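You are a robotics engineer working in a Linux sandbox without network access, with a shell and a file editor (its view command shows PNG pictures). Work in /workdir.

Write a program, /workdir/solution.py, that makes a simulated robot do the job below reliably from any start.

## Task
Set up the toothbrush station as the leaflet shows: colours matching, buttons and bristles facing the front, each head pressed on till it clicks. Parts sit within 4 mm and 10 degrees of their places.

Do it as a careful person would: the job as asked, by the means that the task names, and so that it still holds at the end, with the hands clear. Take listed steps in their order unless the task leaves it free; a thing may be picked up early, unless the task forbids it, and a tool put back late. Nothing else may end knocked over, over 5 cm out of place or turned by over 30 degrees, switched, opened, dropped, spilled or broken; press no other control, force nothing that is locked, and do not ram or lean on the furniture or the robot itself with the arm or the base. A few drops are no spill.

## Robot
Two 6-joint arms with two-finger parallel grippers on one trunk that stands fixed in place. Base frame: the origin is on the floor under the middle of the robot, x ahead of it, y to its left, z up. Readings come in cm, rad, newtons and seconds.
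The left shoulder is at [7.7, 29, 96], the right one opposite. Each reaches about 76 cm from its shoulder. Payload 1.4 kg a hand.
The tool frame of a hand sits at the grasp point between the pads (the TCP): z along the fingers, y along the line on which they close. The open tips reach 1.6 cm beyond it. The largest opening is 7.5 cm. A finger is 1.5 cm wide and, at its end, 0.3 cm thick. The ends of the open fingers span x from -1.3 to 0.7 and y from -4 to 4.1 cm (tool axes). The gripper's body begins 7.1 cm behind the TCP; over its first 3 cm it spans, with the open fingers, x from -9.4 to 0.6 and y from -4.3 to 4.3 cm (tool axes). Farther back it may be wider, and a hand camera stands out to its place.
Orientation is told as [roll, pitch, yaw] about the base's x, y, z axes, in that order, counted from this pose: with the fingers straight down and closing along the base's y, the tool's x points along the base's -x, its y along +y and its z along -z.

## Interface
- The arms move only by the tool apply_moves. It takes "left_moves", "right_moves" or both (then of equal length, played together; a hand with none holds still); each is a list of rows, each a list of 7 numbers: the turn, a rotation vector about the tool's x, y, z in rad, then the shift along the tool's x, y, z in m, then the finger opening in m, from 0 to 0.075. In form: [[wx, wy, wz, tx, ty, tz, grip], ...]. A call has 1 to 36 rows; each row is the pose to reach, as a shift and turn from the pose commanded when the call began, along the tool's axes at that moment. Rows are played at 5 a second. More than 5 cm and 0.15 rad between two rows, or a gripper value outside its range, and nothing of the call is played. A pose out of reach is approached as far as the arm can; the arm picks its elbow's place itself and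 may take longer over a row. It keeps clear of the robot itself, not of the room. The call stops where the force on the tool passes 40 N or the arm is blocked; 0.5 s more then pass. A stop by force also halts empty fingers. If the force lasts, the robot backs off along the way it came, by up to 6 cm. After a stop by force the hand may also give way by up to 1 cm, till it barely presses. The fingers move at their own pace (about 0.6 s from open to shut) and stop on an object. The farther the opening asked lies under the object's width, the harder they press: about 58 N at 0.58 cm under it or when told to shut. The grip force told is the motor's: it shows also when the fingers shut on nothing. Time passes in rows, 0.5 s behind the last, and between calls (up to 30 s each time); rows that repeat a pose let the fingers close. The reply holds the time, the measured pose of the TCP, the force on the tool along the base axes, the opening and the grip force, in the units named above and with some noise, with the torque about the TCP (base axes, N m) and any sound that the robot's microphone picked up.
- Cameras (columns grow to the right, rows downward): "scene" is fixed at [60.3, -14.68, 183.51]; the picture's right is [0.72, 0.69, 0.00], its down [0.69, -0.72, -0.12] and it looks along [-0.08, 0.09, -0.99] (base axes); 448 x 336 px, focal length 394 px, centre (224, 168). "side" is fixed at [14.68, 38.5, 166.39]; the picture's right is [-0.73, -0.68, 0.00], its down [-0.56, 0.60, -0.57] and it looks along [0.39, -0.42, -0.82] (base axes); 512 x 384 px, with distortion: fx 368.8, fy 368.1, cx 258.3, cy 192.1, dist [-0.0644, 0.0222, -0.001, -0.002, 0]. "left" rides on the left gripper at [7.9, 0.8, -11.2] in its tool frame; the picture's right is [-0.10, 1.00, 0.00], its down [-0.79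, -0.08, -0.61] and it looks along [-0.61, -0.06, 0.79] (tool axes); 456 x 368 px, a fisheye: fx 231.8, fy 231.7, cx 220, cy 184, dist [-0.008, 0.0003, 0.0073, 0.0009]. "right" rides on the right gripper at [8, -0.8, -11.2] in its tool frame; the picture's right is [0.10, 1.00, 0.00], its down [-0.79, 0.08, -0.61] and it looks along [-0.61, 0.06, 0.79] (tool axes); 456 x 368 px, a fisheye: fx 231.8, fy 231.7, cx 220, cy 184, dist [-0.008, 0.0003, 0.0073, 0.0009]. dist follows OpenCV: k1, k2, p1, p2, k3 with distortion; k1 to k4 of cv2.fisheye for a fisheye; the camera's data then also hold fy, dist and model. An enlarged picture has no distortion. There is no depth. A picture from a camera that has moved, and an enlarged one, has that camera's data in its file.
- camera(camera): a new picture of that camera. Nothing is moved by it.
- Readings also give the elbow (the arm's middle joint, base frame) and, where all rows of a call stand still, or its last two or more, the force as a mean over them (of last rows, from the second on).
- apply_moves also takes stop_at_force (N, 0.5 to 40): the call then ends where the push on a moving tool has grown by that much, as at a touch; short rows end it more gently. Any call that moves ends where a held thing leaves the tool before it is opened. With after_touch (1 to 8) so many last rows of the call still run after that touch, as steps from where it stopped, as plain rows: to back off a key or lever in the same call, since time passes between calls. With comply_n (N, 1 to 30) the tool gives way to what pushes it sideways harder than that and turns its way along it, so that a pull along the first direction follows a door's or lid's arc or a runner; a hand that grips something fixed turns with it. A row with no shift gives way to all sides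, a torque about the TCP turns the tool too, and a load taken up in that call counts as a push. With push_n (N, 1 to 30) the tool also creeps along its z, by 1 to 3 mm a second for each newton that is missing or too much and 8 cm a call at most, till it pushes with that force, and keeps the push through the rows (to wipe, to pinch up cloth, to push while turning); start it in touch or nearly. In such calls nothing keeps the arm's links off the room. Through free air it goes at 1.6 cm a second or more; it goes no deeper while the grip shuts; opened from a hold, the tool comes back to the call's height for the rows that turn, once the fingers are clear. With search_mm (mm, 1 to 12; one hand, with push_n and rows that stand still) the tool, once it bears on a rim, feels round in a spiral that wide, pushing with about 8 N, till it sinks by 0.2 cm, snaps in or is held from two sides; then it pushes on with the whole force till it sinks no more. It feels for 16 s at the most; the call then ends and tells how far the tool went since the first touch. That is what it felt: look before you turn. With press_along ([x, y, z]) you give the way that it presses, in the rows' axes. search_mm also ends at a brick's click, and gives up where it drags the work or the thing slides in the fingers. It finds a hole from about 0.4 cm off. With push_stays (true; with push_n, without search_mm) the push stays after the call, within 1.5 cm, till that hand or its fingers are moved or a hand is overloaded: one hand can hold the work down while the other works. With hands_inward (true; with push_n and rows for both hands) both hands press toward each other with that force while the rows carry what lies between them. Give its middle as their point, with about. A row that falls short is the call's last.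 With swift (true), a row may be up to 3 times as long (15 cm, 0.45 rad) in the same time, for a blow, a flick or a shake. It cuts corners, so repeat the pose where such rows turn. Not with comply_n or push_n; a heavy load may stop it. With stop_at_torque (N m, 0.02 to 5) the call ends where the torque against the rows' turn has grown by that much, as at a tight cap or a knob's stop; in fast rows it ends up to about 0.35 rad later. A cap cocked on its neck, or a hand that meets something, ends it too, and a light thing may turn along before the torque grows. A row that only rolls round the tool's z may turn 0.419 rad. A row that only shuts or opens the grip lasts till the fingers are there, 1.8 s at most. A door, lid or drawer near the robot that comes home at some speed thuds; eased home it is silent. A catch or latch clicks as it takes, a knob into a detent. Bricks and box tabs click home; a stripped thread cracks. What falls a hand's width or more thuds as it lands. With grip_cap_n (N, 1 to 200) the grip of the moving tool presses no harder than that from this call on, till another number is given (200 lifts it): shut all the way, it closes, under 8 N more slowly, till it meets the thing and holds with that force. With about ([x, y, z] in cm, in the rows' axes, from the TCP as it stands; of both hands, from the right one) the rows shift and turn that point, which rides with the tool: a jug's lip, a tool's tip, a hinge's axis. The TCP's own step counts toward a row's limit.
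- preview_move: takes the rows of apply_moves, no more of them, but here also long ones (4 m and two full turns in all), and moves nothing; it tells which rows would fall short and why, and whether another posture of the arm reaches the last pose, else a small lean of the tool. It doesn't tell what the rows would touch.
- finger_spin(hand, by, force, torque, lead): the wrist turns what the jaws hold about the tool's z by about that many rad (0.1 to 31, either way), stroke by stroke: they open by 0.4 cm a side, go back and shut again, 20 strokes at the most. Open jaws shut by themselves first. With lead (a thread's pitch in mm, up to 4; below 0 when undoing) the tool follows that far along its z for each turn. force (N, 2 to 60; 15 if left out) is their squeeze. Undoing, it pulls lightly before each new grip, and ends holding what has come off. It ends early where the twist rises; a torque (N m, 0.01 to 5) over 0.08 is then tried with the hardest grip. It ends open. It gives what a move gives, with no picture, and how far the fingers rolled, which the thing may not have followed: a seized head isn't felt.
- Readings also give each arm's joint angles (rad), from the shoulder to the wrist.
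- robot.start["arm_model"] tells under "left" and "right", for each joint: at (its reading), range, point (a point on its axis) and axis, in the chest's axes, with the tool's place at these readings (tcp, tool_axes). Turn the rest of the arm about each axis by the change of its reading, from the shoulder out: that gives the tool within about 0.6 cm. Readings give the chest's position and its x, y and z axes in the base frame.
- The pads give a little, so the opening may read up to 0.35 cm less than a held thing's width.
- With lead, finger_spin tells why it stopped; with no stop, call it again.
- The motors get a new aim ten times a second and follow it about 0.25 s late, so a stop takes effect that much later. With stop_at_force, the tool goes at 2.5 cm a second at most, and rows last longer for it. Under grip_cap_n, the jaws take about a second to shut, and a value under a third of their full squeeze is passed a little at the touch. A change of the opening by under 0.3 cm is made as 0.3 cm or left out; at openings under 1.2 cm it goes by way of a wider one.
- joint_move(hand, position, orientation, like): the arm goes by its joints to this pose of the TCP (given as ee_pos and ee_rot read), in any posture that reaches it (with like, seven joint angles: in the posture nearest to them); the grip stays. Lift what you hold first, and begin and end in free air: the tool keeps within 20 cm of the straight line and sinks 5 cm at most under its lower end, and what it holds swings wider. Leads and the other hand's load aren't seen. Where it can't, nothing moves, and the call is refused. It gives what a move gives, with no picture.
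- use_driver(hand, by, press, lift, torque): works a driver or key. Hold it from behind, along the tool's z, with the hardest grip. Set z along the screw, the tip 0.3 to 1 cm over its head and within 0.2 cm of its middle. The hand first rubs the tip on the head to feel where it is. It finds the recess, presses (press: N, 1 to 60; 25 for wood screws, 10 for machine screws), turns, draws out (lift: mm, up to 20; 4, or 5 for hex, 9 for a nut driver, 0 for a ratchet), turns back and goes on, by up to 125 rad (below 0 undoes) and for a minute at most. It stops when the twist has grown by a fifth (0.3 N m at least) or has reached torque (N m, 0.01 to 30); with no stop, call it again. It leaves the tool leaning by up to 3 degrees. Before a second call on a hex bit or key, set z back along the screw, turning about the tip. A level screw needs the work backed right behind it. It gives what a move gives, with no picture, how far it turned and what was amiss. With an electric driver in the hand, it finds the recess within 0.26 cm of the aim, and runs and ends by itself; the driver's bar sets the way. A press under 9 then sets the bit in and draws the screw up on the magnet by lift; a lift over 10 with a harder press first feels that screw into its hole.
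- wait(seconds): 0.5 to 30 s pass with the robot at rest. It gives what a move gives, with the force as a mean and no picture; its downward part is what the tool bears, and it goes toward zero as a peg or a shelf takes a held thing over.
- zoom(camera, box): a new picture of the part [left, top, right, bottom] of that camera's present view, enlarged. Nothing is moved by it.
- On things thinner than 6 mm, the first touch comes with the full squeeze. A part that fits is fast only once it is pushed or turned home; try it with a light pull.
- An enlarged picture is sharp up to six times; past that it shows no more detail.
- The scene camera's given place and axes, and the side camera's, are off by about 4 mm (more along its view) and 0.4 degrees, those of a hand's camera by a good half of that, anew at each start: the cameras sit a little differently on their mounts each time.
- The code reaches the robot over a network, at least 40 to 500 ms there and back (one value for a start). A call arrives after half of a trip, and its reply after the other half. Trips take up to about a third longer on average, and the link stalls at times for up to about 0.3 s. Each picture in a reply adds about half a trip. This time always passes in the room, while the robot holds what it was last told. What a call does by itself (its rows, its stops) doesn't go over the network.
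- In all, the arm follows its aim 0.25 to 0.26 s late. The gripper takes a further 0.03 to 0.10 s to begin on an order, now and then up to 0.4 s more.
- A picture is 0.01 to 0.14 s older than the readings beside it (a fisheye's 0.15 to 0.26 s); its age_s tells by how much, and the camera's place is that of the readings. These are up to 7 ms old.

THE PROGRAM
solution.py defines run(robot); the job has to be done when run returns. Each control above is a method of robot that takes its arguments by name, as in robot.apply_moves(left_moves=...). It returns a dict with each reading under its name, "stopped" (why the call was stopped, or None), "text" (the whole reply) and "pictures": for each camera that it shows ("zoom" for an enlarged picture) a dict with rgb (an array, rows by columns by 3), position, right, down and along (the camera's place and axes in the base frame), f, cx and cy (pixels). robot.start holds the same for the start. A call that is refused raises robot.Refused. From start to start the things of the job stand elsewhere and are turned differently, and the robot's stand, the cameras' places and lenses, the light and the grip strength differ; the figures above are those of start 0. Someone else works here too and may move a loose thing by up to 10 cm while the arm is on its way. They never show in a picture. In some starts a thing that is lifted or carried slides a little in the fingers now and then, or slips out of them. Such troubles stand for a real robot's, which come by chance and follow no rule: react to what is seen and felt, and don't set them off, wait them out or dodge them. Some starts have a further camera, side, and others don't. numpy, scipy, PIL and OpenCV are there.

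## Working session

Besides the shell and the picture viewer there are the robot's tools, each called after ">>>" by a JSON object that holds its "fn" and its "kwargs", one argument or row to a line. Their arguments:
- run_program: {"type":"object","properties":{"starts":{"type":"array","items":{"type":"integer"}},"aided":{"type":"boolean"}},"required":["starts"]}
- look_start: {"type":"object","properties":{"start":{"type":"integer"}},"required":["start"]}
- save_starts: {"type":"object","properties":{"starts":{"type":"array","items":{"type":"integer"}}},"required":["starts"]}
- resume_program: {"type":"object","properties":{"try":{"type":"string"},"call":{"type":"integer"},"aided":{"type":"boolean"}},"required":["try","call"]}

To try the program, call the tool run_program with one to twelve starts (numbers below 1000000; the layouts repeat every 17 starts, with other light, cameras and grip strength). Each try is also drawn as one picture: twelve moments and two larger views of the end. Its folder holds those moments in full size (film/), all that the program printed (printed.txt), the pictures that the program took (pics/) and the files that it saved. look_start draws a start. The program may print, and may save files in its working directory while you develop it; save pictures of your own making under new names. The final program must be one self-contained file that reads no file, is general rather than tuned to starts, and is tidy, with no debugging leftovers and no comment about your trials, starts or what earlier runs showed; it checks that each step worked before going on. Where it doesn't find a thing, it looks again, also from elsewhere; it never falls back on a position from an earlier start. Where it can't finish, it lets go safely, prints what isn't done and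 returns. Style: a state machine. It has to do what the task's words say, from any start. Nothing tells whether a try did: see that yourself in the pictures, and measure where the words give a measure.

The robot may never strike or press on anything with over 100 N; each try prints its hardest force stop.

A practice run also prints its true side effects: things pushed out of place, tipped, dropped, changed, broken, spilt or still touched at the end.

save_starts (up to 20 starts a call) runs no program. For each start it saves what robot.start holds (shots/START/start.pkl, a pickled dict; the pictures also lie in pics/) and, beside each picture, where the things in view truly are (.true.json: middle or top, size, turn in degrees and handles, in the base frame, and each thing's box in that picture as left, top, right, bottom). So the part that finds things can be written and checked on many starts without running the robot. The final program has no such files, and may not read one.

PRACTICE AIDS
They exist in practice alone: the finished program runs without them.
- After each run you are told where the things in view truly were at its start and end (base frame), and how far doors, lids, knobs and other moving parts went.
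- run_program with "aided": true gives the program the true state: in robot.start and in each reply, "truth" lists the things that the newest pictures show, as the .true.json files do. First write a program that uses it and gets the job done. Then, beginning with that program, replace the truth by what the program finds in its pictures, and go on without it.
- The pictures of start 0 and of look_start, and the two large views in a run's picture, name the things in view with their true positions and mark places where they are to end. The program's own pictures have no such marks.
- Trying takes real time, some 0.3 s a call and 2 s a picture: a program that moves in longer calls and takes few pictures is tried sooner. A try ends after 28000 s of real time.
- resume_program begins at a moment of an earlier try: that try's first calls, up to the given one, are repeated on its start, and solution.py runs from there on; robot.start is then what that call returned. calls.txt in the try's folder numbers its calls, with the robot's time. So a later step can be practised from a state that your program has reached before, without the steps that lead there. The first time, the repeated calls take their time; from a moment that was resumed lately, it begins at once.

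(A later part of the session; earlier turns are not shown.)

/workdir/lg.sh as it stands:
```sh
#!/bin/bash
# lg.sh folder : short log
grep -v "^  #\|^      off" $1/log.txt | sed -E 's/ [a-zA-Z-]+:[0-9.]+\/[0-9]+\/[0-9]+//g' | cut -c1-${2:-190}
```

```bash
cd /workdir && for s in 68 76 77 73; do echo "=========== $s"; awk '/INJECTED spin.*.off.: False/{f=1;n=0} f&&/bristles|^v/{print; n++} n>5{f=0}' runs/029_start$s/log.txt | sed -E 's/ [a-zA-Z-]+:[0-9.]+\/[0-9]+\/[0-9]+//g' | cut -c1-140; grep -c "PRESS" runs/029_start$s/log.txt; done; awk '/INJECTED spin.*True/{f=1} f{print} /== PLAN/&&f{k++} k>=3{exit}' runs/029_start76/log.txt | grep -v "   off" | sed -E 's/ [a-zA-Z-]+:[0-9.]+\/[0-9]+\/[0-9]+//g' | awk '/== PRESS/{g=1} g' | cut -c1-190 | head -90
```

```text
=========== 68
   bristles -27
v116 #521 r f534 hand 0.08 0.12 *head-t:0.94/2/53 head-t d[ 0.2  0.3 -1. ] T[2 0 0] yaw -1/3 tilt 1/1
v117 #530 l f212 hand 0.22 0.21 *station:0.98/2/46 
v118 #531 l f414 hand 0.02 0.03 *station:1.00/2/48 
v119 #534 l f212 hand 0.10 0.14 *station:0.95/2/37 
v120 #535 l f448 hand 0.06 0.09 *station:1.00/3/37 
5
=========== 76
   bristles 0
v108 #482 r f562 hand 0.21 0.22 *head-t:0.88/4/51 head-t d[-1.5  0.9  0.2] T[ 2 -1  0] yaw 27/6 tilt 0/1
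   bristles 0
v109 #486 r f482 hand 0.18 0.10 *tH:1.00/2/29 *head-t:1.00/2/43 head-t d[-1.1  1.   1.1] T[ 2 -2  1] yaw 0/-20 tilt 1/2 tH d[ 0. -0. -0.] T[
v110 #487 l f935 hand 0.10 0.17 *tH:0.97/1/29 *head-t:0.95/3/116 head-t d[-0.  0. -0.] T[ 2 -2  1] yaw -4/-20 tilt 1/2 tH d[ 0.  0. -0.] T[0
   bristles 0
3
=========== 77
   bristles -30
v093 #395 l f554 hand 0.32 0.16 *head-p:0.94/4/53 head-p d[ 4.5 -2.  -2.7] T[ 3 -3  0] yaw -0/2 tilt 8/5
   bristles 0
v094 #399 l f509 hand 0.14 0.10 *pH:1.00/1/29 *head-p:0.98/4/59 head-p d[-1.7  1.5  1.9] T[1 0 2] yaw 3/3 tilt 0/4 pH d[ 0. -0.  0.] T[ 0 -1
v095 #400 r f941 hand 0.27 0.10 *pH:0.93/2/28 *head-p:0.86/4/92 head-p d[ 0.2 -0.4 -0.4] T[ 1 -1  1] yaw 5/3 tilt 4/4 pH d[-0.1  0.  -0. ] T
   bristles 0
3
=========== 73
   bristles -24
v092 #358 l f540 hand 0.16 0.26 *head-t:1.00/1/41 head-t d[-0.3  1.2 -1.2] T[2 0 1] yaw 4/4 tilt 1/0
   bristles 0
v093 #362 l f542 hand 0.10 0.07 *tH:1.00/1/30 *head-t:0.94/1/49 head-t d[ 0.4 -1.   0.5] T[ 3 -1  0] yaw 0/0 tilt 1/1 tH d[-0. -0. -0.] T[0 
v094 #363 r f943 hand 0.02 0.05 *tH:0.93/1/29 *head-t:1.00/1/22 head-t d[ 0.1 -0.1 -0.2] T[ 4 -1  0] yaw 0/0 tilt 1/1 tH d[ 0. -0. -0.] T[0 
   bristles 0
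5
== PRESS #588 head-p cpu147 real829
  #589 t963 r n2 d2.11 g0.00  [57.18  3.99 93.86] F [0.6 0.9 2.1] op 1.32 53.4   
  #590 t964 r n2 d1.76 g0.00  [56.84  3.96 93.3 ] F [0.6 0.6 8.2] op 1.32 52.8   
  #591 t966 r n2 d1.62 g0.00  [57.12  4.03 92.87] F [-0.5 -1.2 10.6] op 1.32 53.7   
  #592 t967 r n2 d1.71 g0.00  [56.91  3.77 92.3 ] F [ 2.   0.5 12.8] op 1.32 53.4  {'heard': 'snap'} 
  #593 t968 r n2 d1.33 g0.00  [56.92  4.12 92.32] F [-1.1 -0.8 10.6] op 1.32 53.0   
  #594 t969 r n2 d1.69 g0.00  [57.26  4.04 92.55] F [-1.8 -0.5  8.1] op 1.32 53.0   
  #595 t970 r n2 d1.29 g0.00  [57.26  4.08 92.72] F [-0.7  0.2  4.3] op 1.32 52.8   
  #596 t971 r n2 d1.77 g0.00  [57.2   4.07 92.86] F [-2.6 -1.1 -1. ] op 1.32 53.2   
  #597 t972 r n2 d0.52 g0.00  [57.29  4.09 92.83] F [-2.1 -0.9  1.4] op 1.32 52.4   
   misfit [0.06 0.09 0.13] [-0.25 -0.58  0.9 ] doubt 0.69 snap True
== RELEASE #597 head-p cpu147 real845
  #598 t973 r n2 d0.07 g0.00  [57.33  4.05 92.83] F [-1.   0.   1.4] op 1.32 53.5   
  #599 t975 r n2 d0.00 g2.64 {'grip_cap_n': 200} [57.29  4.1  92.83] F [-0.9 -1.2  1.5] op 2.62 0.1   
  #600 t977 r n7 d4.82 g2.64  [53.9   3.08 95.26] F [ 1.3  1.4 -0.1] op 2.62 0.1   
  #601 t978 r n1 d0.00 g0.00 {'seconds': 0.7} [53.89  3.07 95.25] F [2.2 1.8 0.3] op 2.62 0.0   
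v128 #602 r f795 hand 0.11 0.11 *pH:1.00/1/14 *head-p:0.91/2/174 head-p d[-0.4 -0.5  0.5] T[ 2 -1  0] yaw 17/17 tilt 0/0 pH d[ 0.1 -0.4 -0. ] T[ 1 -2  1] yaw 1/0 tilt 0/0
v129 #603 l f1308 hand 0.05 0.10 *pH:0.00/0/0 *head-p:0.94/2/166 head-p d[ 0.4  0.2 -0.1] T[3 0 0] yaw 17/17 tilt 1/0 pH d[-0.   0.1 -0. ] T[ 1 -2  1] yaw 1/0 tilt 0/0
   misfit [0.06 0.04 0.61] [-0.37  0.48  0.43] doubt 0.31 snap True
== REVIEW #603 pH cpu148 real853
  #604 t985 r n20 d53.19 g2.64  [ 28.49 -42.98 104.99] F [-0.3 -0.3 -0.4] op 2.62 0.0   
  #605 t988 l n13 d14.88 g3.80  [51.88  5.06 93.99] F [-1.   0.4  0.7] op 3.83 0.1   
  #606 t990 r n1 d0.00 g0.00 {'seconds': 0.7} [ 28.44 -42.89 104.97] F [0.8 0.3 0.1] op 2.62 0.1   
v130 #607 l f441 hand 0.26 0.09 *pH:0.74/1/135 pH d[ 0.1  0.  -0. ] T[ 1 -2  1] yaw -0/0 tilt 0/0
    pH False (array([0.08, 0.02, 0.16]), array([-0.43, 16.93]))
== PLAN #607  cpu150 real859
   plan pH right h5.5 p70 y0 None
== FETCH #607 pH cpu151 real861
  #608 t997 l n17 d46.19 g3.80  [ 28.57  43.02 105.23] F [1.3 0.  0.1] op 3.83 0.1   
  #609 t1002 r n21 d57.64 g4.80  [53.11  4.14 83.12] F [-2.5 -2.   0.5] op 4.81 0.1   
  #610 t1004 r n1 d0.00 g0.00 {'seconds': 0.7} [53.16  4.1  83.15] F [-0.5 -0.6  0.7] op 4.81 0.1   
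v131 #611 r f412 hand 0.12 0.09 *pH:0.97/2/167 pH d[-0.1  0.1  0. ] T[ 1 -1  1] yaw 0/0 tilt 0/0
  #612 t1006 r n4 d1.23 g4.80  [54.61  4.43 82.86] F [-1.1 -1.5  0.8] op 4.81 0.1   
  #613 t1008 r n6 d3.37 g4.80 {'stop_at_force': 18} [57.59  4.2  81.45] F [-1.  -1.2  1.2] op 4.81 0.0   
  #614 t1010 r n1 d0.00 g0.00 {'seconds': 0.7} [57.59  4.19 81.45] F [-1.6 -1.   1.4] op 4.81 0.1   
v132 #615 r f344 hand 0.19 0.13 *pH:0.94/2/151 pH d[-0.1  0.   0. ] T[ 0 -1  1] yaw 0/0 tilt 0/0
  #616 t1012 r n2 d0.60 g4.80  [57.77  4.07 81.62] F [ 1.5  0.4 -0.4] op 4.81 0.0   
  #617 t1013 r n2 d0.36 g4.80  [57.65  4.14 81.45] F [ 0.8 -0.1 -0.5] op 4.81 0.1   
  #618 t1014 r n2 d0.36 g4.80  [57.75  4.21 81.64] F [ 1.4  1.3 -0.4] op 4.81 0.1   
  #619 t1016 r n2 d0.00 g0.00 {'grip_cap_n': 35} [57.75  4.25 81.7 ] F [0.8 0.1 0.5] op 2.53 31.0   
   held [-0.21  0.    5.58] planned [-0.28  0.    5.5 ] [ 0.   -0.23 -0.82]
== TWIST #619 pH cpu152 real875
  #620 t1019 r n12 d0.77 g0.00  [57.71  4.38 81.51] F [-0.7 -1.8  0.4] op 2.53 30.6   
== INSERT #620 pH cpu152 real879
   misfit [ 0.19 -0.1   0.34] [-1.54  1.18 -1.05] doubt 1.68  True
== RELEASE #620 pH cpu152 real879
  #621 t1020 r n2 d0.11 g0.00  [57.71  4.41 81.54] F [-1.6 -2.1 -0.4] op 2.53 31.5   
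  #622 t1021 r n2 d0.00 g3.80 {'grip_cap_n': 200} [57.6   4.28 81.41] F [0.2 0.2 0.5] op 3.83 0.1   
  #623 t1023 r n7 d4.67 g3.80  [53.63  4.99 83.11] F [ 2.5  2.8 -1.2] op 3.83 0.1   
  #624 t1025 r n1 d0.00 g0.00 {'seconds': 0.7} [53.62  4.98 83.11] F [ 2.5  2.3 -2. ] op 3.83 0.0   
v133 #625 r f438 hand 0.22 0.18 *station:0.00/0/0 *pH:0.99/2/176 pH d[-0.4 -0.6  0.3] T[ 0 -2  1] yaw -8/-8 tilt 0/0
   misfit [0.03 0.03 0.36] [-0.28 -0.05  0.26] doubt 0.80  True
== PLAN #625  cpu153 real885
   plan head-y right h2.4 p45 y10 None
== FETCH #625 head-y cpu154 real886
  #626 t1031 r n15 d33.10 g3.64  [ 60.59 -27.42  80.9 ] F [-2.5 -0.2  1.1] op 3.52 0.1   
  #627 t1032 r n1 d0.00 g0.00 {'seconds': 0.7} [ 60.62 -27.41  80.92] F [-2.9  0.   0.4] op 3.52 0.1   
v134 #628 r f727 hand 0.12 0.07 *head-y:0.88/2/162 head-y d[-0.1  0.1  0. ] T[ 2 -1  0] yaw 9/10 tilt 1/0
  #629 t1034 r n3 d1.14 g3.64  [ 61.41 -26.96  80.24] F [-3.1 -0.8  0. ] op 3.52 0.0   
  #630 t1037 r n6 d3.47 g3.64 {'stop_at_force': 18} [ 63.62 -26.28  77.83] F [-2.   0.3  0.7] op 3.52 0.1   
  #631 t1038 r n1 d0.00 g0.00 {'seconds': 0.7} [ 63.62 -26.28  77.82] F [-3.2 -0.7  0.5] op 3.52 0.0   
v135 #632 r f559 hand 0.06 0.04 *head-y:0.87/1/138 head-y d[-0.  0.  0.] T[ 2 -1  0] yaw 10/10 tilt 0/0
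  #633 t1040 r n2 d0.50 g3.64  [ 63.68 -26.26  77.66] F [-2.7  0.3 -0.1] op 3.52 0.1   
  #634 t1041 r n2 d0.00 g0.00 {'grip_cap_n': 200} [ 63.72 -26.24  77.68] F [-2.1  0.2  0.9] op 1.3 53.2   
  #635 t1043 r n7 d3.38 g0.00  [ 63.75 -26.11  80.64] F [ 0.9 -0.1 -0.1] op 1.3 53.3   
  #636 t1045 r n1 d0.00 g0.00 {'seconds': 0.7} [ 63.75 -26.11  80.66] F [ 0.5  0.4 -2.1] op 1.3 52.7   
   bristles 0
v136 #637 r f503 hand 0.15 0.16 *head-y:0.91/2/45 head-y d[-0.3 -0.  -0.4] T[3 0 0] yaw 8/9 tilt 0/0
   held [-0.4  -0.08  2.32] planned [-0.42 -0.07  2.42] [0.17 0.11 0.78]
== CARRY #637 head-y cpu155 real901
  #638 t1050 r n17 d30.46 g0.00  [57.46 -0.86 96.33] F [3.4 2.4 0.3] op 1.3 53.0   
  #639 t1054 l n20 d40.55 g3.80  [ 53.09  11.32 103.57] F [-2.9  0.6 -1.6] op 3.83 0.0   
== ALIGN #639 head-y cpu156 real911
  #640 t1056 r n1 d0.00 g0.00 {'seconds': 0.7} [57.48 -0.86 96.38] F [2.1 1.3 0.9] op 1.3 53.2   
   bristles 0
v137 #641 r f477 hand 0.13 0.05 *yH:0.97/1/30 *head-y:0.91/1/44 head-y d[-0.3  0.6 -1. ] T[ 2 -2  1] yaw -1/1 tilt 0/0 yH d[-0.  0. -0.] T[ 0 -1  1] yaw -0/1 tilt 0/0
v138 #642 l f901 hand 0.02 0.15 *yH:0.97/0/30 *head-y:1.00/1/20 head-y d[ 0.1 -0.1  0. ] T[ 2 -2  1] yaw -1/1 tilt 0/0 yH d[0. 0. 0.] T[ 0 -1  1] yaw -0/1 tilt 0/0
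  #643 t1059 r n3 d0.47 g0.00  [57.35 -1.15 95.98] F [3.4 1.8 0.8] op 1.3 53.0   
  #644 t1060 r n1 d0.00 g0.00 {'seconds': 0.7} [57.36 -1.15 96.  ] F [2.5 1.4 0.9] op 1.3 52.9   
   bristles 0
v139 #645 r f502 hand 0.12 0.08 *yH:0.91/2/33 *head-y:0.88/1/48 head-y d[-0.4  1.  -0.2] T[ 3 -1  1] yaw -1/2 tilt 0/0 yH d[-0.  0. -0.] T[ 0 -1  1] yaw -0/1 tilt 0/0
v140 #646 l f950 hand 0.02 0.02 *yH:1.00/0/33 *head-y:1.00/1/21 head-y d[-0.1 -0.   0.1] T[ 3 -1  1] yaw -1/2 tilt 0/0 yH d[-0.  0.  0.] T[ 0 -1  1] yaw -0/1 tilt 0/0
   misfit [0.11 2.99 0.43] [-0.32  1.03 29.89] doubt 0.26  True
== INSERT #646 head-y cpu158 real923
  #647 t1063 r n2 d0.76 g0.00  [57.48 -1.36 95.75] F [-1.1 -0.9 -1.3] op 1.3 53.7   
  #648 t1064 r n2 d0.17 g0.00  [57.31 -1.17 95.53] F [1.  1.6 0.6] op 1.3 52.9   
  #649 t1065 r n2 d0.21 g0.00  [57.44 -1.22 95.41] F [ 0.2  0.2 -0.2] op 1.3 53.2   
  #650 t1066 r n2 d0.27 g0.00  [57.46 -1.18 95.29] F [-2.  -0.9 -0.4] op 1.29 53.3   
  #651 t1068 r n2 d0.12 g0.00  [57.32 -1.13 95.05] F [0.3 0.3 0.8] op 1.29 53.1   
  #652 t1069 r n2 d0.22 g0.00  [57.38 -1.21 94.87] F [1.7 1.3 0. ] op 1.29 52.8   
```

```bash
cd /workdir && awk '/INJECTED spin.*True/{f=1} f{print} /== PLAN/&&f{k++} k>=4{exit}' runs/029_start73/log.txt | grep -v "   off" | sed -E 's/ [a-zA-Z-]+:[0-9.]+\/[0-9]+\/[0-9]+//g' | awk '/== PRESS/{g=1} g' | cut -c1-170 | grep -v "seconds" | head -100
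```

```text
== PRESS #440 head-p cpu121 real616
  #441 t674 l n2 d0.85 g0.00  [41.79 12.85 94.37] F [-2.2  0.9  6.4] op 1.3 54.8   
  #442 t674 l n2 d0.21 g0.00  [41.73 12.73 94.37] F [-1.2  0.4  4.7] op 1.3 55.1   
  #443 t676 l n2 d0.83 g0.00  [41.74 12.78 94.18] F [1.3 1.1 9.6] op 1.3 54.8   
  #444 t676 l n2 d0.75 g0.00  [41.5  12.76 93.66] F [ 1.5  0.1 10.4] op 1.3 55.1   
  #445 t677 l n2 d0.52 g0.00  [41.75 12.83 93.55] F [-0.8 -0.1 17.9] op 1.3 54.7   
  #446 t678 l n2 d1.05 g0.00  [41.5  12.84 93.26] F [-0.6  0.2 21.3] op 1.3 55.0   
  #447 t679 l n2 d0.46 g0.00  [41.41 12.73 92.89] F [-1.5  0.8 22.7] op 1.3 54.7   
  #448 t680 l n2 d0.30 g0.00  [41.43 12.83 92.78] F [-1.4  0.6 27.4] op 1.3 55.4   
  #449 t681 l n2 d0.66 g0.00  [41.47 12.82 92.63] F [-3.2  1.4 34.7] op 1.3 54.8   
  #450 t682 l n2 d1.22 g0.00  [41.68 12.78 92.8 ] F [-2.7  1.7 30.9] op 1.3 55.2   
  #451 t683 l n2 d1.10 g0.00  [41.96 12.71 93.1 ] F [-3.4  0.6 24.9] op 1.3 55.1   
  #452 t684 l n2 d1.38 g0.00  [42.07 12.7  93.67] F [-1.   0.7 16.9] op 1.3 54.6   
  #453 t685 l n2 d1.23 g0.00  [42.06 12.86 93.85] F [-1.5  0.9  1.9] op 1.3 55.4   
  #454 t686 l n2 d0.25 g0.00  [41.95 12.8  93.85] F [-2.7  0.6  1. ] op 1.3 55.2   
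   misfit [ 0.02 -0.05  0.23] [ 0.13 -0.21 -0.47] doubt 0.62  True
== RELEASE #454 head-p cpu121 real638
  #455 t687 l n2 d0.03 g0.00  [41.94 12.78 93.84] F [-1.6  0.4  1.3] op 1.3 54.7   
  #456 t688 l n2 d0.00 g2.64 {'grip_cap_n': 200} [41.77 12.75 93.71] F [-0.6  0.3  0.1] op 2.61 0.0   
  #457 t690 l n7 d4.68 g2.64  [39.58 12.16 97.48] F [ 0.7 -0.3 -0.8] op 2.61 0.1   
v107 #459 l f786 hand 0.09 0.10 *pH:1.00/1/14 *head-p:0.80/3/168 head-p d[-0.7  0.2 -4. ] T[1 0 1] yaw 5/27 tilt 1/0 pH d[-0.6  0.2  0. ] T[-1 -1  1] yaw -0/-1 tilt 0/0
v108 #460 r f1158 hand 0.05 0.04 *pH:0.00/0/0 *head-p:0.92/2/133 head-p d[ 0.5  0.1 -0.5] T[2 0 1] yaw 5/27 tilt 0/0 pH d[ 0.  0. -0.] T[-1 -1  1] yaw -0/-1 tilt 0/0
   misfit [0.01 0.06 0.5 ] [-0.06 -0.11  0.59] doubt 0.25  True
== REVIEW #460 pH cpu123 real646
  #461 t698 r n20 d37.60 g7.50  [ 31.46 -34.32 105.11] F [-0.1 -0.7 -0.8] op 7.51 0.1   
  #462 t700 l n6 d4.52 g2.64  [37.23  9.47 94.57] F [ 1.7 -1.5  0.3] op 2.61 0.0   
v109 #464 l f418 hand 0.04 0.15 *pH:0.88/1/133 pH d[ 0.8  0.6 -0.2] T[ 0 -1  1] yaw -0/-1 tilt 0/0
    pH True (array([0.12, 0.  , 0.12]), array([-0.07,  5.46]))
== PLAN #464  cpu125 real652
   plan head-p left h2.6 p15 y-10 None
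== FETCH #464 head-p cpu128 real655
  #465 t709 l n11 d6.65 g3.64  [41.75 13.39 98.25] F [-0.7 -0.5  1.2] op 3.6 0.1   
v110 #467 l f813 hand 0.11 0.22 *head-p:0.81/1/183 head-p d[-0.9 -0.4  0.4] T[2 0 1] yaw 6/27 tilt 0/0
  #468 t713 l n3 d0.93 g3.64  [41.71 13.21 97.37] F [-0.2  0.9  0.7] op 3.6 0.1   
  #469 t715 l n6 d3.50 g3.64 {'stop_at_force': 18} [42.46 13.22 93.96] F [-0.6  0.  -0.6] op 3.6 0.1   
v111 #471 l f614 hand 0.05 0.05 *head-p:0.80/1/174 head-p d[-0.1 -0.   0. ] T[2 0 1] yaw 6/27 tilt 0/0
  #472 t718 l n2 d0.50 g3.64  [42.33 13.3  93.8 ] F [-0.7  0.2  0.8] op 3.6 0.0   
  #473 t719 l n2 d0.70 g3.64  [42.59 13.21 93.92] F [-0.4  0.3 -0.5] op 3.6 0.0   
  #474 t720 l n2 d0.00 g0.00 {'grip_cap_n': 200} [42.63 13.22 93.93] F [ 1.8 -0.2  2.3] op 1.33 55.3   
   held [-0.09  0.02  2.56] planned [-0.15  0.03  2.58] [-0.04 -0.22 -0.86]
== TWIST #474 head-p cpu130 real665
  #475 t721 l n2 d0.25 g0.00  [42.57 13.09 93.93] F [ 0.7 -0.4  3.6] op 1.33 55.1   
  #476 t723 l n9 d0.17 g0.00  [42.57 13.16 93.96] F [-2.2  0.2  0.4] op 1.33 54.9   
== PRESS #476 head-p cpu130 real669
  #477 t724 l n2 d0.29 g0.00  [42.54 13.17 93.89] F [1.2 0.4 6.9] op 1.33 54.5   
  #478 t725 l n2 d0.38 g0.00  [42.55 13.23 93.78] F [ 0.4 -0.7 12. ] op 1.33 54.8   
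  #479 t726 l n2 d0.46 g0.00  [42.55 13.2  93.7 ] F [ 0.  -0.5 15.9] op 1.33 54.4   
  #480 t727 l n2 d0.81 g0.00  [42.55 13.26 93.63] F [-0.6 -1.1 18. ] op 1.33 54.2   
  #481 t728 l n2 d0.47 g0.00  [42.56 13.26 93.53] F [-0.6 -0.3 23.3] op 1.33 55.0   
  #482 t729 l n2 d0.28 g0.00  [42.43 13.09 93.55] F [-0.7  0.5 23.1] op 1.33 54.6   
  #483 t730 l n2 d0.55 g0.00  [42.45 13.26 93.36] F [-1.2  0.5 24.2] op 1.33 54.7   
  #484 t731 l n2 d0.20 g0.00  [42.41 13.28 93.35] F [-1.2  0.8 24.2] op 1.33 54.9   
  #485 t732 l n2 d0.48 g0.00  [42.39 13.31 92.92] F [-1.2 -0.7 25.8] op 1.33 54.5   
  #486 t733 l n2 d0.38 g0.00  [42.31 13.15 92.87] F [-0.6  0.6 31.5] op 1.33 55.0   
  #487 t734 l n2 d0.23 g0.00  [42.38 13.3  92.84] F [-2.5  0.4 34.2] op 1.33 54.9   
  #488 t735 l n2 d0.82 g0.00  [42.41 13.24 92.95] F [-1.5  1.  29.3] op 1.33 55.2   
  #489 t736 l n2 d0.63 g0.00  [42.61 13.24 93.18] F [-2.9  0.7 25.8] op 1.33 54.8   
  #490 t737 l n2 d1.10 g0.00  [42.69 13.15 93.7 ] F [-2.5  1.3 18.2] op 1.33 54.8   
  #491 t738 l n2 d0.76 g0.00  [42.71 13.03 93.87] F [-1.5  2.1  4.3] op 1.33 54.9   
  #492 t739 l n2 d0.48 g0.00  [42.71 13.2  93.95] F [ 0.  -0.6  2.6] op 1.33 55.2   
   misfit [0.09 0.04 0.18] [0.89 0.24 0.4 ] doubt 0.97  True
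== RELEASE #492 head-p cpu130 real693
  #493 t740 l n2 d0.13 g0.00  [42.64 13.23 94.01] F [-2.5  0.1 -1.9] op 1.33 55.1   
  #494 t741 l n2 d0.00 g2.64 {'grip_cap_n': 200} [42.53 13.19 93.95] F [ 0.7 -1.6  0.6] op 2.64 0.1   
  #495 t743 l n7 d4.55 g2.64  [41.41 13.52 98.13] F [ 0.6  0.2 -1.2] op 2.64 0.0   
v112 #497 l f767 hand 0.15 0.12 *pH:1.00/2/42 *head-p:0.97/2/177 head-p d[-1.1 -0.1 -3.6] T[1 0 2] yaw 18/20 tilt 0/1 pH d[-0.7 -0.3  0. ] T[0 0 1] yaw 1/-6 tilt 0/0
   misfit [0.05 0.14 0.47] [-0.45  0.02  1.38] doubt 0.90  True
== REVIEW #497 pH cpu131 real697
  #498 t749 l n11 d6.97 g2.64  [37.21  9.36 94.65] F [-1.3 -0.1  0.7] op 2.64 0.0   
v113 #500 l f419 hand 0.21 0.14 *pH:0.91/1/114 pH d[ 0.2  0.1 -0.1] T[0 0 1] yaw -5/-6 tilt 0/0
    pH False (array([0.02, 0.04, 0.14]), array([-4.9 , 12.96]))
== PLAN #500  cpu132 real702
   plan pH right h4.4 p65 y0 None
== FETCH #500 pH cpu135 real704
  #501 t757 l n15 d36.58 g2.64  [ 28.4   43.09 105.15] F [2.  0.9 0.9] op 2.64 0.0   
  #502 t766 r n21 d54.38 g4.30  [38.84 14.33 82.28] F [ 0.2 -0.5  0.3] op 4.29 0.0   
v114 #504 r f417 hand 0.11 0.10 *pH:0.98/1/167 pH d[-0.1 -0.1  0. ] T[0 0 1] yaw -5/-6 tilt 0/0
  #505 t769 r n3 d0.98 g4.30  [39.77 14.17 81.9 ] F [-0.7 -1.1  1.2] op 4.29 0.0   
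  #506 t771 r n6 d3.47 g4.30 {'stop_at_force': 18} [42.89 13.82 80.54] F [-0.3 -3.   0.8] op 4.29 0.1   
v115 #508 r f350 hand 0.11 0.11 *pH:0.93/1/99 pH d[-0.1 -0.   0. ] T[0 0 1] yaw -5/-6 tilt 0/0
  #509 t774 r n2 d0.39 g4.30  [42.96 13.84 80.47] F [-1.5 -1.7  0.9] op 4.29 0.1   
  #510 t775 r n2 d0.79 g4.30  [43.   13.95 80.59] F [0.5 0.4 0.4] op 4.29 0.0   
  #511 t776 r n2 d0.10 g4.30  [42.92 14.08 80.55] F [-1.1  1.4 -1. ] op 4.29 0.0   
  #512 t778 r n2 d0.00 g0.00 {'grip_cap_n': 35} [42.91 14.15 80.52] F [-0.2 -1.8  0.4] op 2.52 30.1   
   held [-0.32 -0.    4.44] planned [-0.27  0.    4.43] [ 0.   -0.    0.58]
== TWIST #512 pH cpu139 real720
  #513 t780 r n7 d0.66 g0.00  [42.75 14.03 80.35] F [-0.1 -2.5 -0.6] op 2.52 29.8   
== INSERT #513 pH cpu139 real723
   misfit [ 0.21 -0.17  0.86] [-1.99  0.69 -1.68] doubt 1.67  True
== RELEASE #513 pH cpu139 real723
  #514 t781 r n2 d0.15 g0.00  [42.75 14.03 80.33] F [-0.8 -0.6  0.6] op 2.52 30.2   
  #515 t782 r n2 d0.00 g3.80 {'grip_cap_n': 200} [42.74 14.   80.33] F [ 0.3 -0.6  0.7] op 3.83 0.0   
  #516 t784 r n7 d4.66 g3.80  [38.75 14.45 82.23] F [ 0.4  3.1 -0.9] op 3.83 0.0   
v116 #518 r f457 hand 0.21 0.19 *station:1.00/2/30 *pH:1.00/2/183 pH d[-0.7 -0.3  0.3] T[-1  0  1] yaw -8/-9 tilt 0/0
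   misfit [0.08 0.03 0.06] [-0.68 -0.37  0.31] doubt 0.82  True
== PLAN #518  cpu140 real728
   plan head-p left h2.6 p15 y-10 None
== FETCH #518 head-p cpu143 real731
  #519 t794 r n20 d54.27 g3.80  [ 31.73 -34.61 105.22] F [ 1.3 -0.7  1.3] op 3.83 0.1   
  #520 t797 l n13 d33.45 g3.64  [41.33 13.11 98.55] F [-0.8  0.5  0.4] op 3.62 0.0   
```

```bash
cd /workdir && ./lg.sh runs/029_start68 150 | grep -v "^v\|bristles" | awk '/FETCH #5[01][0-9] head-t/{f=1} f' | grep -v "misfit\|held\|RELEASE\|INSERT" | head -150
```

```text
== FETCH #506 head-t cpu153 real730
   INJECTED spin {'n': 1, 'off': False, 'seen': {'head for the teal handle'}}
== CARRY #521 head-t cpu155 real749
== RECOVER #522 head-t cpu155 real751
== SEARCH #526 head-t cpu155 real754
    head-t False [ 49.1  -23.04  76.15] [0.89 0.45 0.  ] [-0.01  0.02 -1.  ]
== SEARCH #544 head-t cpu160 real777
    head-t True [ 49.46 -22.94  76.11] [ 0.93  0.38 -0.01] [ 0.38 -0.93 -0.03]
== PLAN #550  cpu164 real788
   plan head-t right h3.2 p85 y80 None
== FETCH #550 head-t cpu168 real792
!!!! SETBACK the head for the teal handle is not where it was
== RECOVER #553 head-t cpu168 real797
== SEARCH #556 head-t cpu168 real800
    head-t False [ 53.39 -21.01  76.22] [0.9  0.43 0.  ] [ 0.15 -0.31 -0.94]
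== SEARCH #577 head-t cpu177 real831
    head-t True [ 53.82 -20.98  76.14] [ 0.92  0.38 -0.01] [ 0.38 -0.92  0.1 ]
== PLAN #583  cpu181 real844
   plan head-t right h0.3 p135 y90 (array([ 43.28, -23.16,  76.09]), array([0.93, 0.36, 0.  ]))
== FETCH #583 head-t cpu187 real850
== STAGE #596 head-t cpu188 real864
== SEARCH #610 head-t cpu189 real882
    head-t True [ 47.15 -21.74  76.1 ] [0.93 0.38 0.01] [ 0.38 -0.92 -0.05]
== PLAN #613  cpu191 real888
   plan head-t right h2.2 p80 y90 None
== FETCH #613 head-t cpu192 real889
== CARRY #626 head-t cpu193 real904
== ALIGN #628 head-t cpu194 real917
== CARRY #635 head-t cpu197 real930
== STAGE #635 head-t cpu197 real930
!!!! SETBACK stopped in row 7 (right hand): the force on the tool passed its limit at 48 N (the readings are from after the stop); the commanded pose 
== RECOVER #640 head-t cpu200 real953
== CARRY #643 head-t cpu200 real958
== STAGE #643 head-t cpu200 real958
== SEARCH #657 head-t cpu204 real979
    head-t True [ 37.46 -11.57  74.88] [ 1.    0.03 -0.  ] [ 0.03 -1.   -0.03]
== PLAN #660  cpu206 real984
   plan head-t right h1.9 p75 y90 None
== FETCH #660 head-t cpu208 real985
== CARRY #674 head-t cpu208 real999
== ALIGN #676 head-t cpu209 real1010
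== PRESS #703 head-t cpu210 real1055
== REVIEW #718 tH cpu211 real1079
    tH True (array([ 0.1 , -0.01,  0.1 ]), array([ 1.4 , -0.87]))
== PLAN #722  cpu213 real1086
   plan head-p right h2.7 p55 y-10 None
== FETCH #722 head-p cpu215 real1088
   INJECTED spin {'n': 2, 'off': True, 'seen': {'head for the teal handle', 'head for the pink handle'}}
== CARRY #737 head-p cpu216 real1109
== ALIGN #739 head-p cpu216 real1121
== PRESS #755 head-p cpu219 real1152
!!!! SETBACK a move was out of the right arm's reach
== RECOVER #772 head-p cpu219 real1188
== CARRY #774 head-p cpu219 real1191
== ALIGN #776 head-p cpu220 real1196
== PRESS #796 head-p cpu222 real1222
!!!! SETBACK stopped in row 2 (right hand): the arm was blocked; the commanded pose is now the measured one
== RECOVER #808 head-p cpu223 real1241
== SEARCH #814 ring-y cpu224 real1250
    ring-y True [51.56 -0.56 90.28] [-0.  0.  1.] [ 0.78 -0.63  0.  ]
== REVIEW #818 pH cpu225 real1254
    pH True (array([0.08, 0.03, 0.13]), array([-0.34]))
== PLAN #822  cpu226 real1260
   plan head-p left h2.5 p35 y-10 None
== FETCH #822 head-p cpu229 real1263
== TWIST #834 head-p cpu230 real1274
== PRESS #836 head-p cpu230 real1285
== REVIEW #846 pH cpu231 real1301
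    pH False (array([0.1 , 0.03, 0.19]), array([-14.1 , -13.21]))
== PLAN #849  cpu233 real1305
   plan pH right h6.6 p75 y10 None
== FETCH #849 pH cpu235 real1307
!!!! SETBACK the right arm did not get where it was sent
== RECOVER #853 pH cpu236 real1315
== PLAN #856  cpu236 real1317
   plan pH left h6.6 p75 y10 None
== FETCH #856 pH cpu238 real1319
!!!! SETBACK the right arm did not get where it was sent
== RECOVER #859 pH cpu238 real1323
== PLAN #861  cpu238 real1324
   plan pH left h6.6 p75 y10 None
== FETCH #861 pH cpu241 real1326
== TWIST #873 pH cpu242 real1338
== PLAN #880  cpu243 real1353
   plan head-y right h2.5 p40 y-10 None
== FETCH #880 head-y cpu245 real1354
!!!! SETBACK the right arm did not get where it was sent
== RECOVER #884 head-y cpu245 real1364
== PLAN #887  cpu245 real1370
   plan head-y right h2.0 p35 y-10 None
== FETCH #887 head-y cpu247 real1372
== CARRY #901 head-y cpu248 real1395
== ALIGN #903 head-y cpu248 real1407
== ALIGN #927 head-y cpu253 real1453
== ALIGN #938 head-y cpu254 real1474
== ALIGN #951 head-y cpu255 real1498
== PRESS #968 head-y cpu258 real1529
== REVIEW #985 yH cpu259 real1560
    yH True (array([0.01, 0.02, 0.19]), array([ 0.94, -2.17]))
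== PLAN #989  cpu260 real1565
   plan timer right h6.1 p45 y-210 None
== FETCH #989 timer cpu263 real1568
== CARRY #1003 timer cpu264 real1584
== ALIGN #1005 timer cpu264 real1590
== PLAN #1033  cpu268 real1623
   plan beaker right h5.8 p35 y10 None
== FETCH #1033 beaker cpu270 real1625
!!!! SETBACK the beaker is not where it was
== RECOVER #1037 beaker cpu270 real1631
== SEARCH #1040 beaker cpu270 real1633
    beaker False [ 54.92 -30.46  78.33] [ 1.   -0.02  0.  ] [-0.02 -1.    0.05]
== SEARCH #1062 beaker cpu275 real1656
    beaker True [ 55.64 -30.97  78.19] [ 1.   -0.04  0.02] [-0.04 -1.    0.04]
== PLAN #1065  cpu276 real1659
   plan beaker right h5.8 p105 y90 (array([ 50.67, -38.21,  78.11]), array([0.01, 1.  , 0.  ]))
== FETCH #1065 beaker cpu280 real1663
== STAGE #1079 beaker cpu281 real1678
== SEARCH #1095 beaker cpu282 real1699
    beaker True [ 50.77 -33.89  78.12] [0.01 1.   0.03] [ 1.   -0.01 -0.08]
== PLAN #1098  cpu283 real1702
   plan beaker right h5.8 p60 y80 None
== FETCH #1098 beaker cpu284 real1703
== CARRY #1112 beaker cpu284 real1716
== ALIGN #1114 beaker cpu285 real1726
== REVIEW #1151 tH cpu289 real1772
!!!! SETBACK the right arm did not get where it was sent
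== RECOVER #1154 tH cpu289 real1775
== REVIEW #1157 tH cpu289 real1778
    tH True (array([0.05, 0.03, 0.21]), array([ 1.15, -1.  ]))
== REVIEW #1161 pH cpu290 real1782
    pH True (array([0.09, 0.01, 0.29]), array([-1.16,  1.67]))
== REVIEW #1164 yH cpu292 real1786
    yH True (array([ 0.18, -0.05,  0.37]), array([ 1.86, -0.74]))
== REVIEW #1168 ring-t cpu293 real1792
    ring-t True (array([0.02, 0.01, 0.68]), array([-109.25]))
== REVIEW #1172 ring-p cpu293 real1798
    ring-p True (array([0.03, 0.  , 0.13]), array([-71.28]))
== REVIEW #1176 ring-y cpu294 real1801
    ring-y True (array([0.03, 0.01, 0.46]), array([-38.51]))
== REVIEW #1180 head-t cpu294 real1807
    head-t True (array([0.05, 0.04, 0.65]), array([-2.53]))
== REVIEW #1184 head-p cpu296 real1813
    head-p True (array([0.08, 0.03, 0.72]), array([13.03]))
== REVIEW #1188 head-y cpu297 real1818
    head-y True (array([0.01, 0.02, 0.64]), array([-2.15]))
== REVIEW #1192 timer cpu299 real1825
    timer True (array([0.02, 0.03, 0.17]), array([-80.1]))
== REVIEW #1195 beaker cpu299 real1828
    beaker True (array([0.09, 0.04, 0.22]), array([-39.86]))
== PLAN #1198  cpu300 real1831
```

```bash
cd /workdir && F=runs/029_start68/log.txt; s(){ awk "/  #$1 /{f=1} f{print} /  #$2 /{exit}" $F | grep -v "   off\|seconds" | sed -E 's/ [a-zA-Z-]+:[0-9.]+\/[0-9]+\/[0-9]+//g' | cut -c1-210; echo ...; }; s 626 645; s 756 775; s 850 860; s 881 885; s 1152 1155
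```

```text
...
  #756 t1429 r n2 d1.76 g0.00  [51.75  4.41 95.22] F [1.1 0.3 3. ] op 1.3 58.4  {'stops so far': '1, the hardest at 48 N'} 
  #757 t1430 r n2 d1.33 g0.00  [51.38  4.44 94.5 ] F [0.9 1.3 5.1] op 1.3 58.1  {'stops so far': '1, the hardest at 48 N'} 
  #758 t1432 r n2 d1.91 g0.00  [51.71  4.56 94.01] F [ 0.9 -0.2 10.5] op 1.3 57.6  {'stops so far': '1, the hardest at 48 N'} 
  #759 t1433 r n2 d2.54 g0.00  [51.6   4.29 93.39] F [ 0.4  0.4 12.6] op 1.3 57.9  {'stops so far': '1, the hardest at 48 N'} 
  #760 t1434 r n2 d1.44 g0.00  [51.62  4.38 92.96] F [-0.3  0.6 19.2] op 1.3 58.1  {'stops so far': '1, the hardest at 48 N'} 
  #761 t1435 r n2 d1.38 g0.00  [51.47  4.43 92.87] F [ 0.9  0.8 20.9] op 1.28 58.1  {'stops so far': '1, the hardest at 48 N'} 
  #762 t1436 r n2 d1.38 g0.00  [51.3   4.44 92.26] F [ 0.2 -0.6 21.6] op 1.28 57.8  {'stops so far': '1, the hardest at 48 N'} 
  #763 t1438 r n2 d0.87 g0.00  [51.29  4.39 92.11] F [ 1.3 -0.8 28.5] op 1.28 58.7  {'stops so far': '1, the hardest at 48 N'} 
  #764 t1439 r n2 d1.66 g0.00  [51.31  4.31 91.97] F [-1.2  0.  31.3] op 1.28 58.6  {'stops so far': '1, the hardest at 48 N'} 
  #765 t1440 r n2 d1.02 g0.00  [51.32  4.39 91.86] F [-1.9 -1.9 32. ] op 1.28 57.8  {'stops so far': '1, the hardest at 48 N'} 
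  #766 t1442 r n2 d0.86 g0.00  [52.17  4.92 93.72] F [-1.2 -1.   9.8] op 1.28 58.2  {'stops so far': '1, the hardest at 48 N'} 
  #767 t1443 r n4 d7.48 g0.00  [51.63  4.52 97.71] F [ 3.3  1.6 -0.4] op 1.28 57.4  {'stops so far': '1, the hardest at 48 N'} 
  #768 t1445 r n4 d6.58 g0.00  [ 51.72   4.49 104.47] F [ 0.9 -0.5 -2.7] op 1.28 58.2  {'stops so far': '1, the hardest at 48 N'} 
  #769 t1446 r n4 d7.29 g0.00  [ 48.23   1.66 110.55] F [-1.8 -1.3 -2.3] op 1.28 57.6  {'stops so far': '1, the hardest at 48 N'} 
  #770 t1449 r n6 d12.14 g0.00  [46.3  -1.34 99.35] F [-2.9 -1.9 -2.7] op 1.28 57.4  {'stops so far': '1, the hardest at 48 N'} 
  #771 t1451 r n8 d18.06 g0.00  [ 55.28   7.43 111.2 ] F [1.3 1.4 0.2] op 1.28 58.1  {'stops so far': '1, the hardest at 48 N'} 
  #772 t1454 r n11 d26.55 g0.00  [45.57 -1.42 94.69] F [-1.2 -1.4 -1.6] op 1.28 58.0  {'right hand out of reach, approached as far as the arm can': 'row 9 (row 9: joint 4 at its end (1 is at the shoulder); shor
!!!! SETBACK a move was out of the right arm's reach
== RECOVER #772 head-p cpu219 real1188
  #773 t1455 l n4 d0.00 g3.29  [ 48.11  17.77 103.11] F [-0.6  0.   0.6] op 3.26 0.1  {'stops so far': '1, the hardest at 48 N'} 
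  #774 t1457 r n4 d0.00 g0.00  [45.46 -1.53 94.76] F [-2.  -2.  -1.5] op 1.28 58.3  {'stops so far': '1, the hardest at 48 N'} 
== CARRY #774 head-p cpu219 real1191
  #775 t1460 r n11 d9.37 g0.00  [51.55  4.14 96.71] F [ 0.6 -0.1  0. ] op 1.28 57.7  {'stops so far': '1, the hardest at 48 N'} 
...
  #850 t1585 l n16 d43.14 g2.64  [ 28.7   42.55 105.31] F [ 0.9  0.2 -0.2] op 2.69 0.1  {'stops so far': '2, the hardest at 48 N'} 
  #851 t1590 r n20 d53.37 g4.80  [46.49  2.03 83.48] F [-0.4 -1.2  0.9] op 4.78 0.0  {'stops so far': '2, the hardest at 48 N'} 
  #852 t1591 r n2 d2.29 g4.80  [45.19  0.89 82.14] F [ 0.9  0.5 -1.1] op 4.78 0.1  {'stops so far': '2, the hardest at 48 N'} 
  #853 t1593 r n8 d6.66 g4.80  [44.98 -0.21 88.37] F [ 0.1  0.3 -0.2] op 4.78 0.0  {'stops so far': '2, the hardest at 48 N'} 
!!!! SETBACK the right arm did not get where it was sent
== RECOVER #853 pH cpu236 real1315
  #854 t1595 l n4 d0.00 g2.64  [ 28.68  42.51 105.35] F [-0.1 -0.7  0.4] op 2.69 0.1  {'stops so far': '2, the hardest at 48 N'} 
  #855 t1597 r n4 d0.00 g4.80  [44.98 -0.21 88.39] F [-0.2  0.5 -1.2] op 4.78 0.0  {'stops so far': '2, the hardest at 48 N'} 
  #856 t1599 r n9 d4.66 g4.80  [40.8   0.12 90.12] F [0.5 1.2 0.3] op 4.78 0.2  {'stops so far': '2, the hardest at 48 N'} 
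== PLAN #856  cpu236 real1317
   plan pH left h6.6 p75 y10 None
== FETCH #856 pH cpu238 real1319
  #857 t1606 r n18 d48.46 g4.80  [ 30.13 -44.32 106.49] F [-0.4 -0.2 -1. ] op 4.78 0.0  {'stops so far': '2, the hardest at 48 N'} 
  #858 t1608 r n2 d0.96 g4.80  [ 30.57 -44.07 107.58] F [-0.8  0.4 -1.4] op 4.78 0.0  {'stops so far': '2, the hardest at 48 N'} 
  #859 t1610 r n7 d6.51 g4.80  [ 34.44 -41.18 103.55] F [ 1.  -1.   1.5] op 4.78 0.1  {'stops so far': '2, the hardest at 48 N'} 
!!!! SETBACK the right arm did not get where it was sent
== RECOVER #859 pH cpu238 real1323
  #860 t1611 l n4 d0.00 g2.64  [ 28.69  42.48 105.4 ] F [ 0.4  1.4 -0.1] op 2.69 0.1  {'stops so far': '2, the hardest at 48 N'} 
...
  #881 t1655 l n18 d48.19 g3.80  [ 28.25  42.11 105.81] F [1.5 1.  1.6] op 3.81 0.0  {'stops so far': '2, the hardest at 48 N'} 
  #882 t1659 r n15 d38.40 g3.64  [ 56.44 -28.14  83.23] F [ 0.9 -0.7 12.5] op 3.7 0.2  {'stops so far': '2, the hardest at 48 N'} 
  #883 t1660 r n2 d2.60 g3.64  [ 56.97 -28.54  83.3 ] F [0.2 0.1 2.2] op 3.68 0.0  {'stops so far': '2, the hardest at 48 N'} 
  #884 t1662 r n5 d3.12 g3.64  [ 54.44 -27.88  84.77] F [-0.3 -1.  -0.3] op 3.68 0.1  {'stops so far': '2, the hardest at 48 N'} 
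!!!! SETBACK the right arm did not get where it was sent
== RECOVER #884 head-y cpu245 real1364
  #885 t1664 l n4 d0.00 g3.80  [ 28.22  42.12 105.73] F [1.4 0.6 0.8] op 3.81 0.0  {'stops so far': '2, the hardest at 48 N'} 
...
  #1152 t2102 r n17 d42.18 g6.80  [ 31.01 -43.98 106.5 ] F [-0.5 -0.4 -0.8] op 6.85 0.0  {'stops so far': '2, the hardest at 48 N'} 
  #1153 t2103 r n2 d1.19 g6.80  [ 31.56 -44.05 107.74] F [-0.8  0.3 -1.8] op 6.85 0.0  {'stops so far': '2, the hardest at 48 N'} 
  #1154 t2105 r n6 d4.24 g6.80  [ 32.8  -42.62 104.13] F [ 0.9 -1.1  0.4] op 6.85 0.0  {'stops so far': '2, the hardest at 48 N'} 
!!!! SETBACK the right arm did not get where it was sent
== RECOVER #1154 tH cpu289 real1775
  #1155 t2106 l n4 d0.00 g3.80  [45.4  -2.57 90.65] F [-0.3 -0.1 -0.2] op 3.81 0.0  {'stops so far': '2, the hardest at 48 N'} 
...
```

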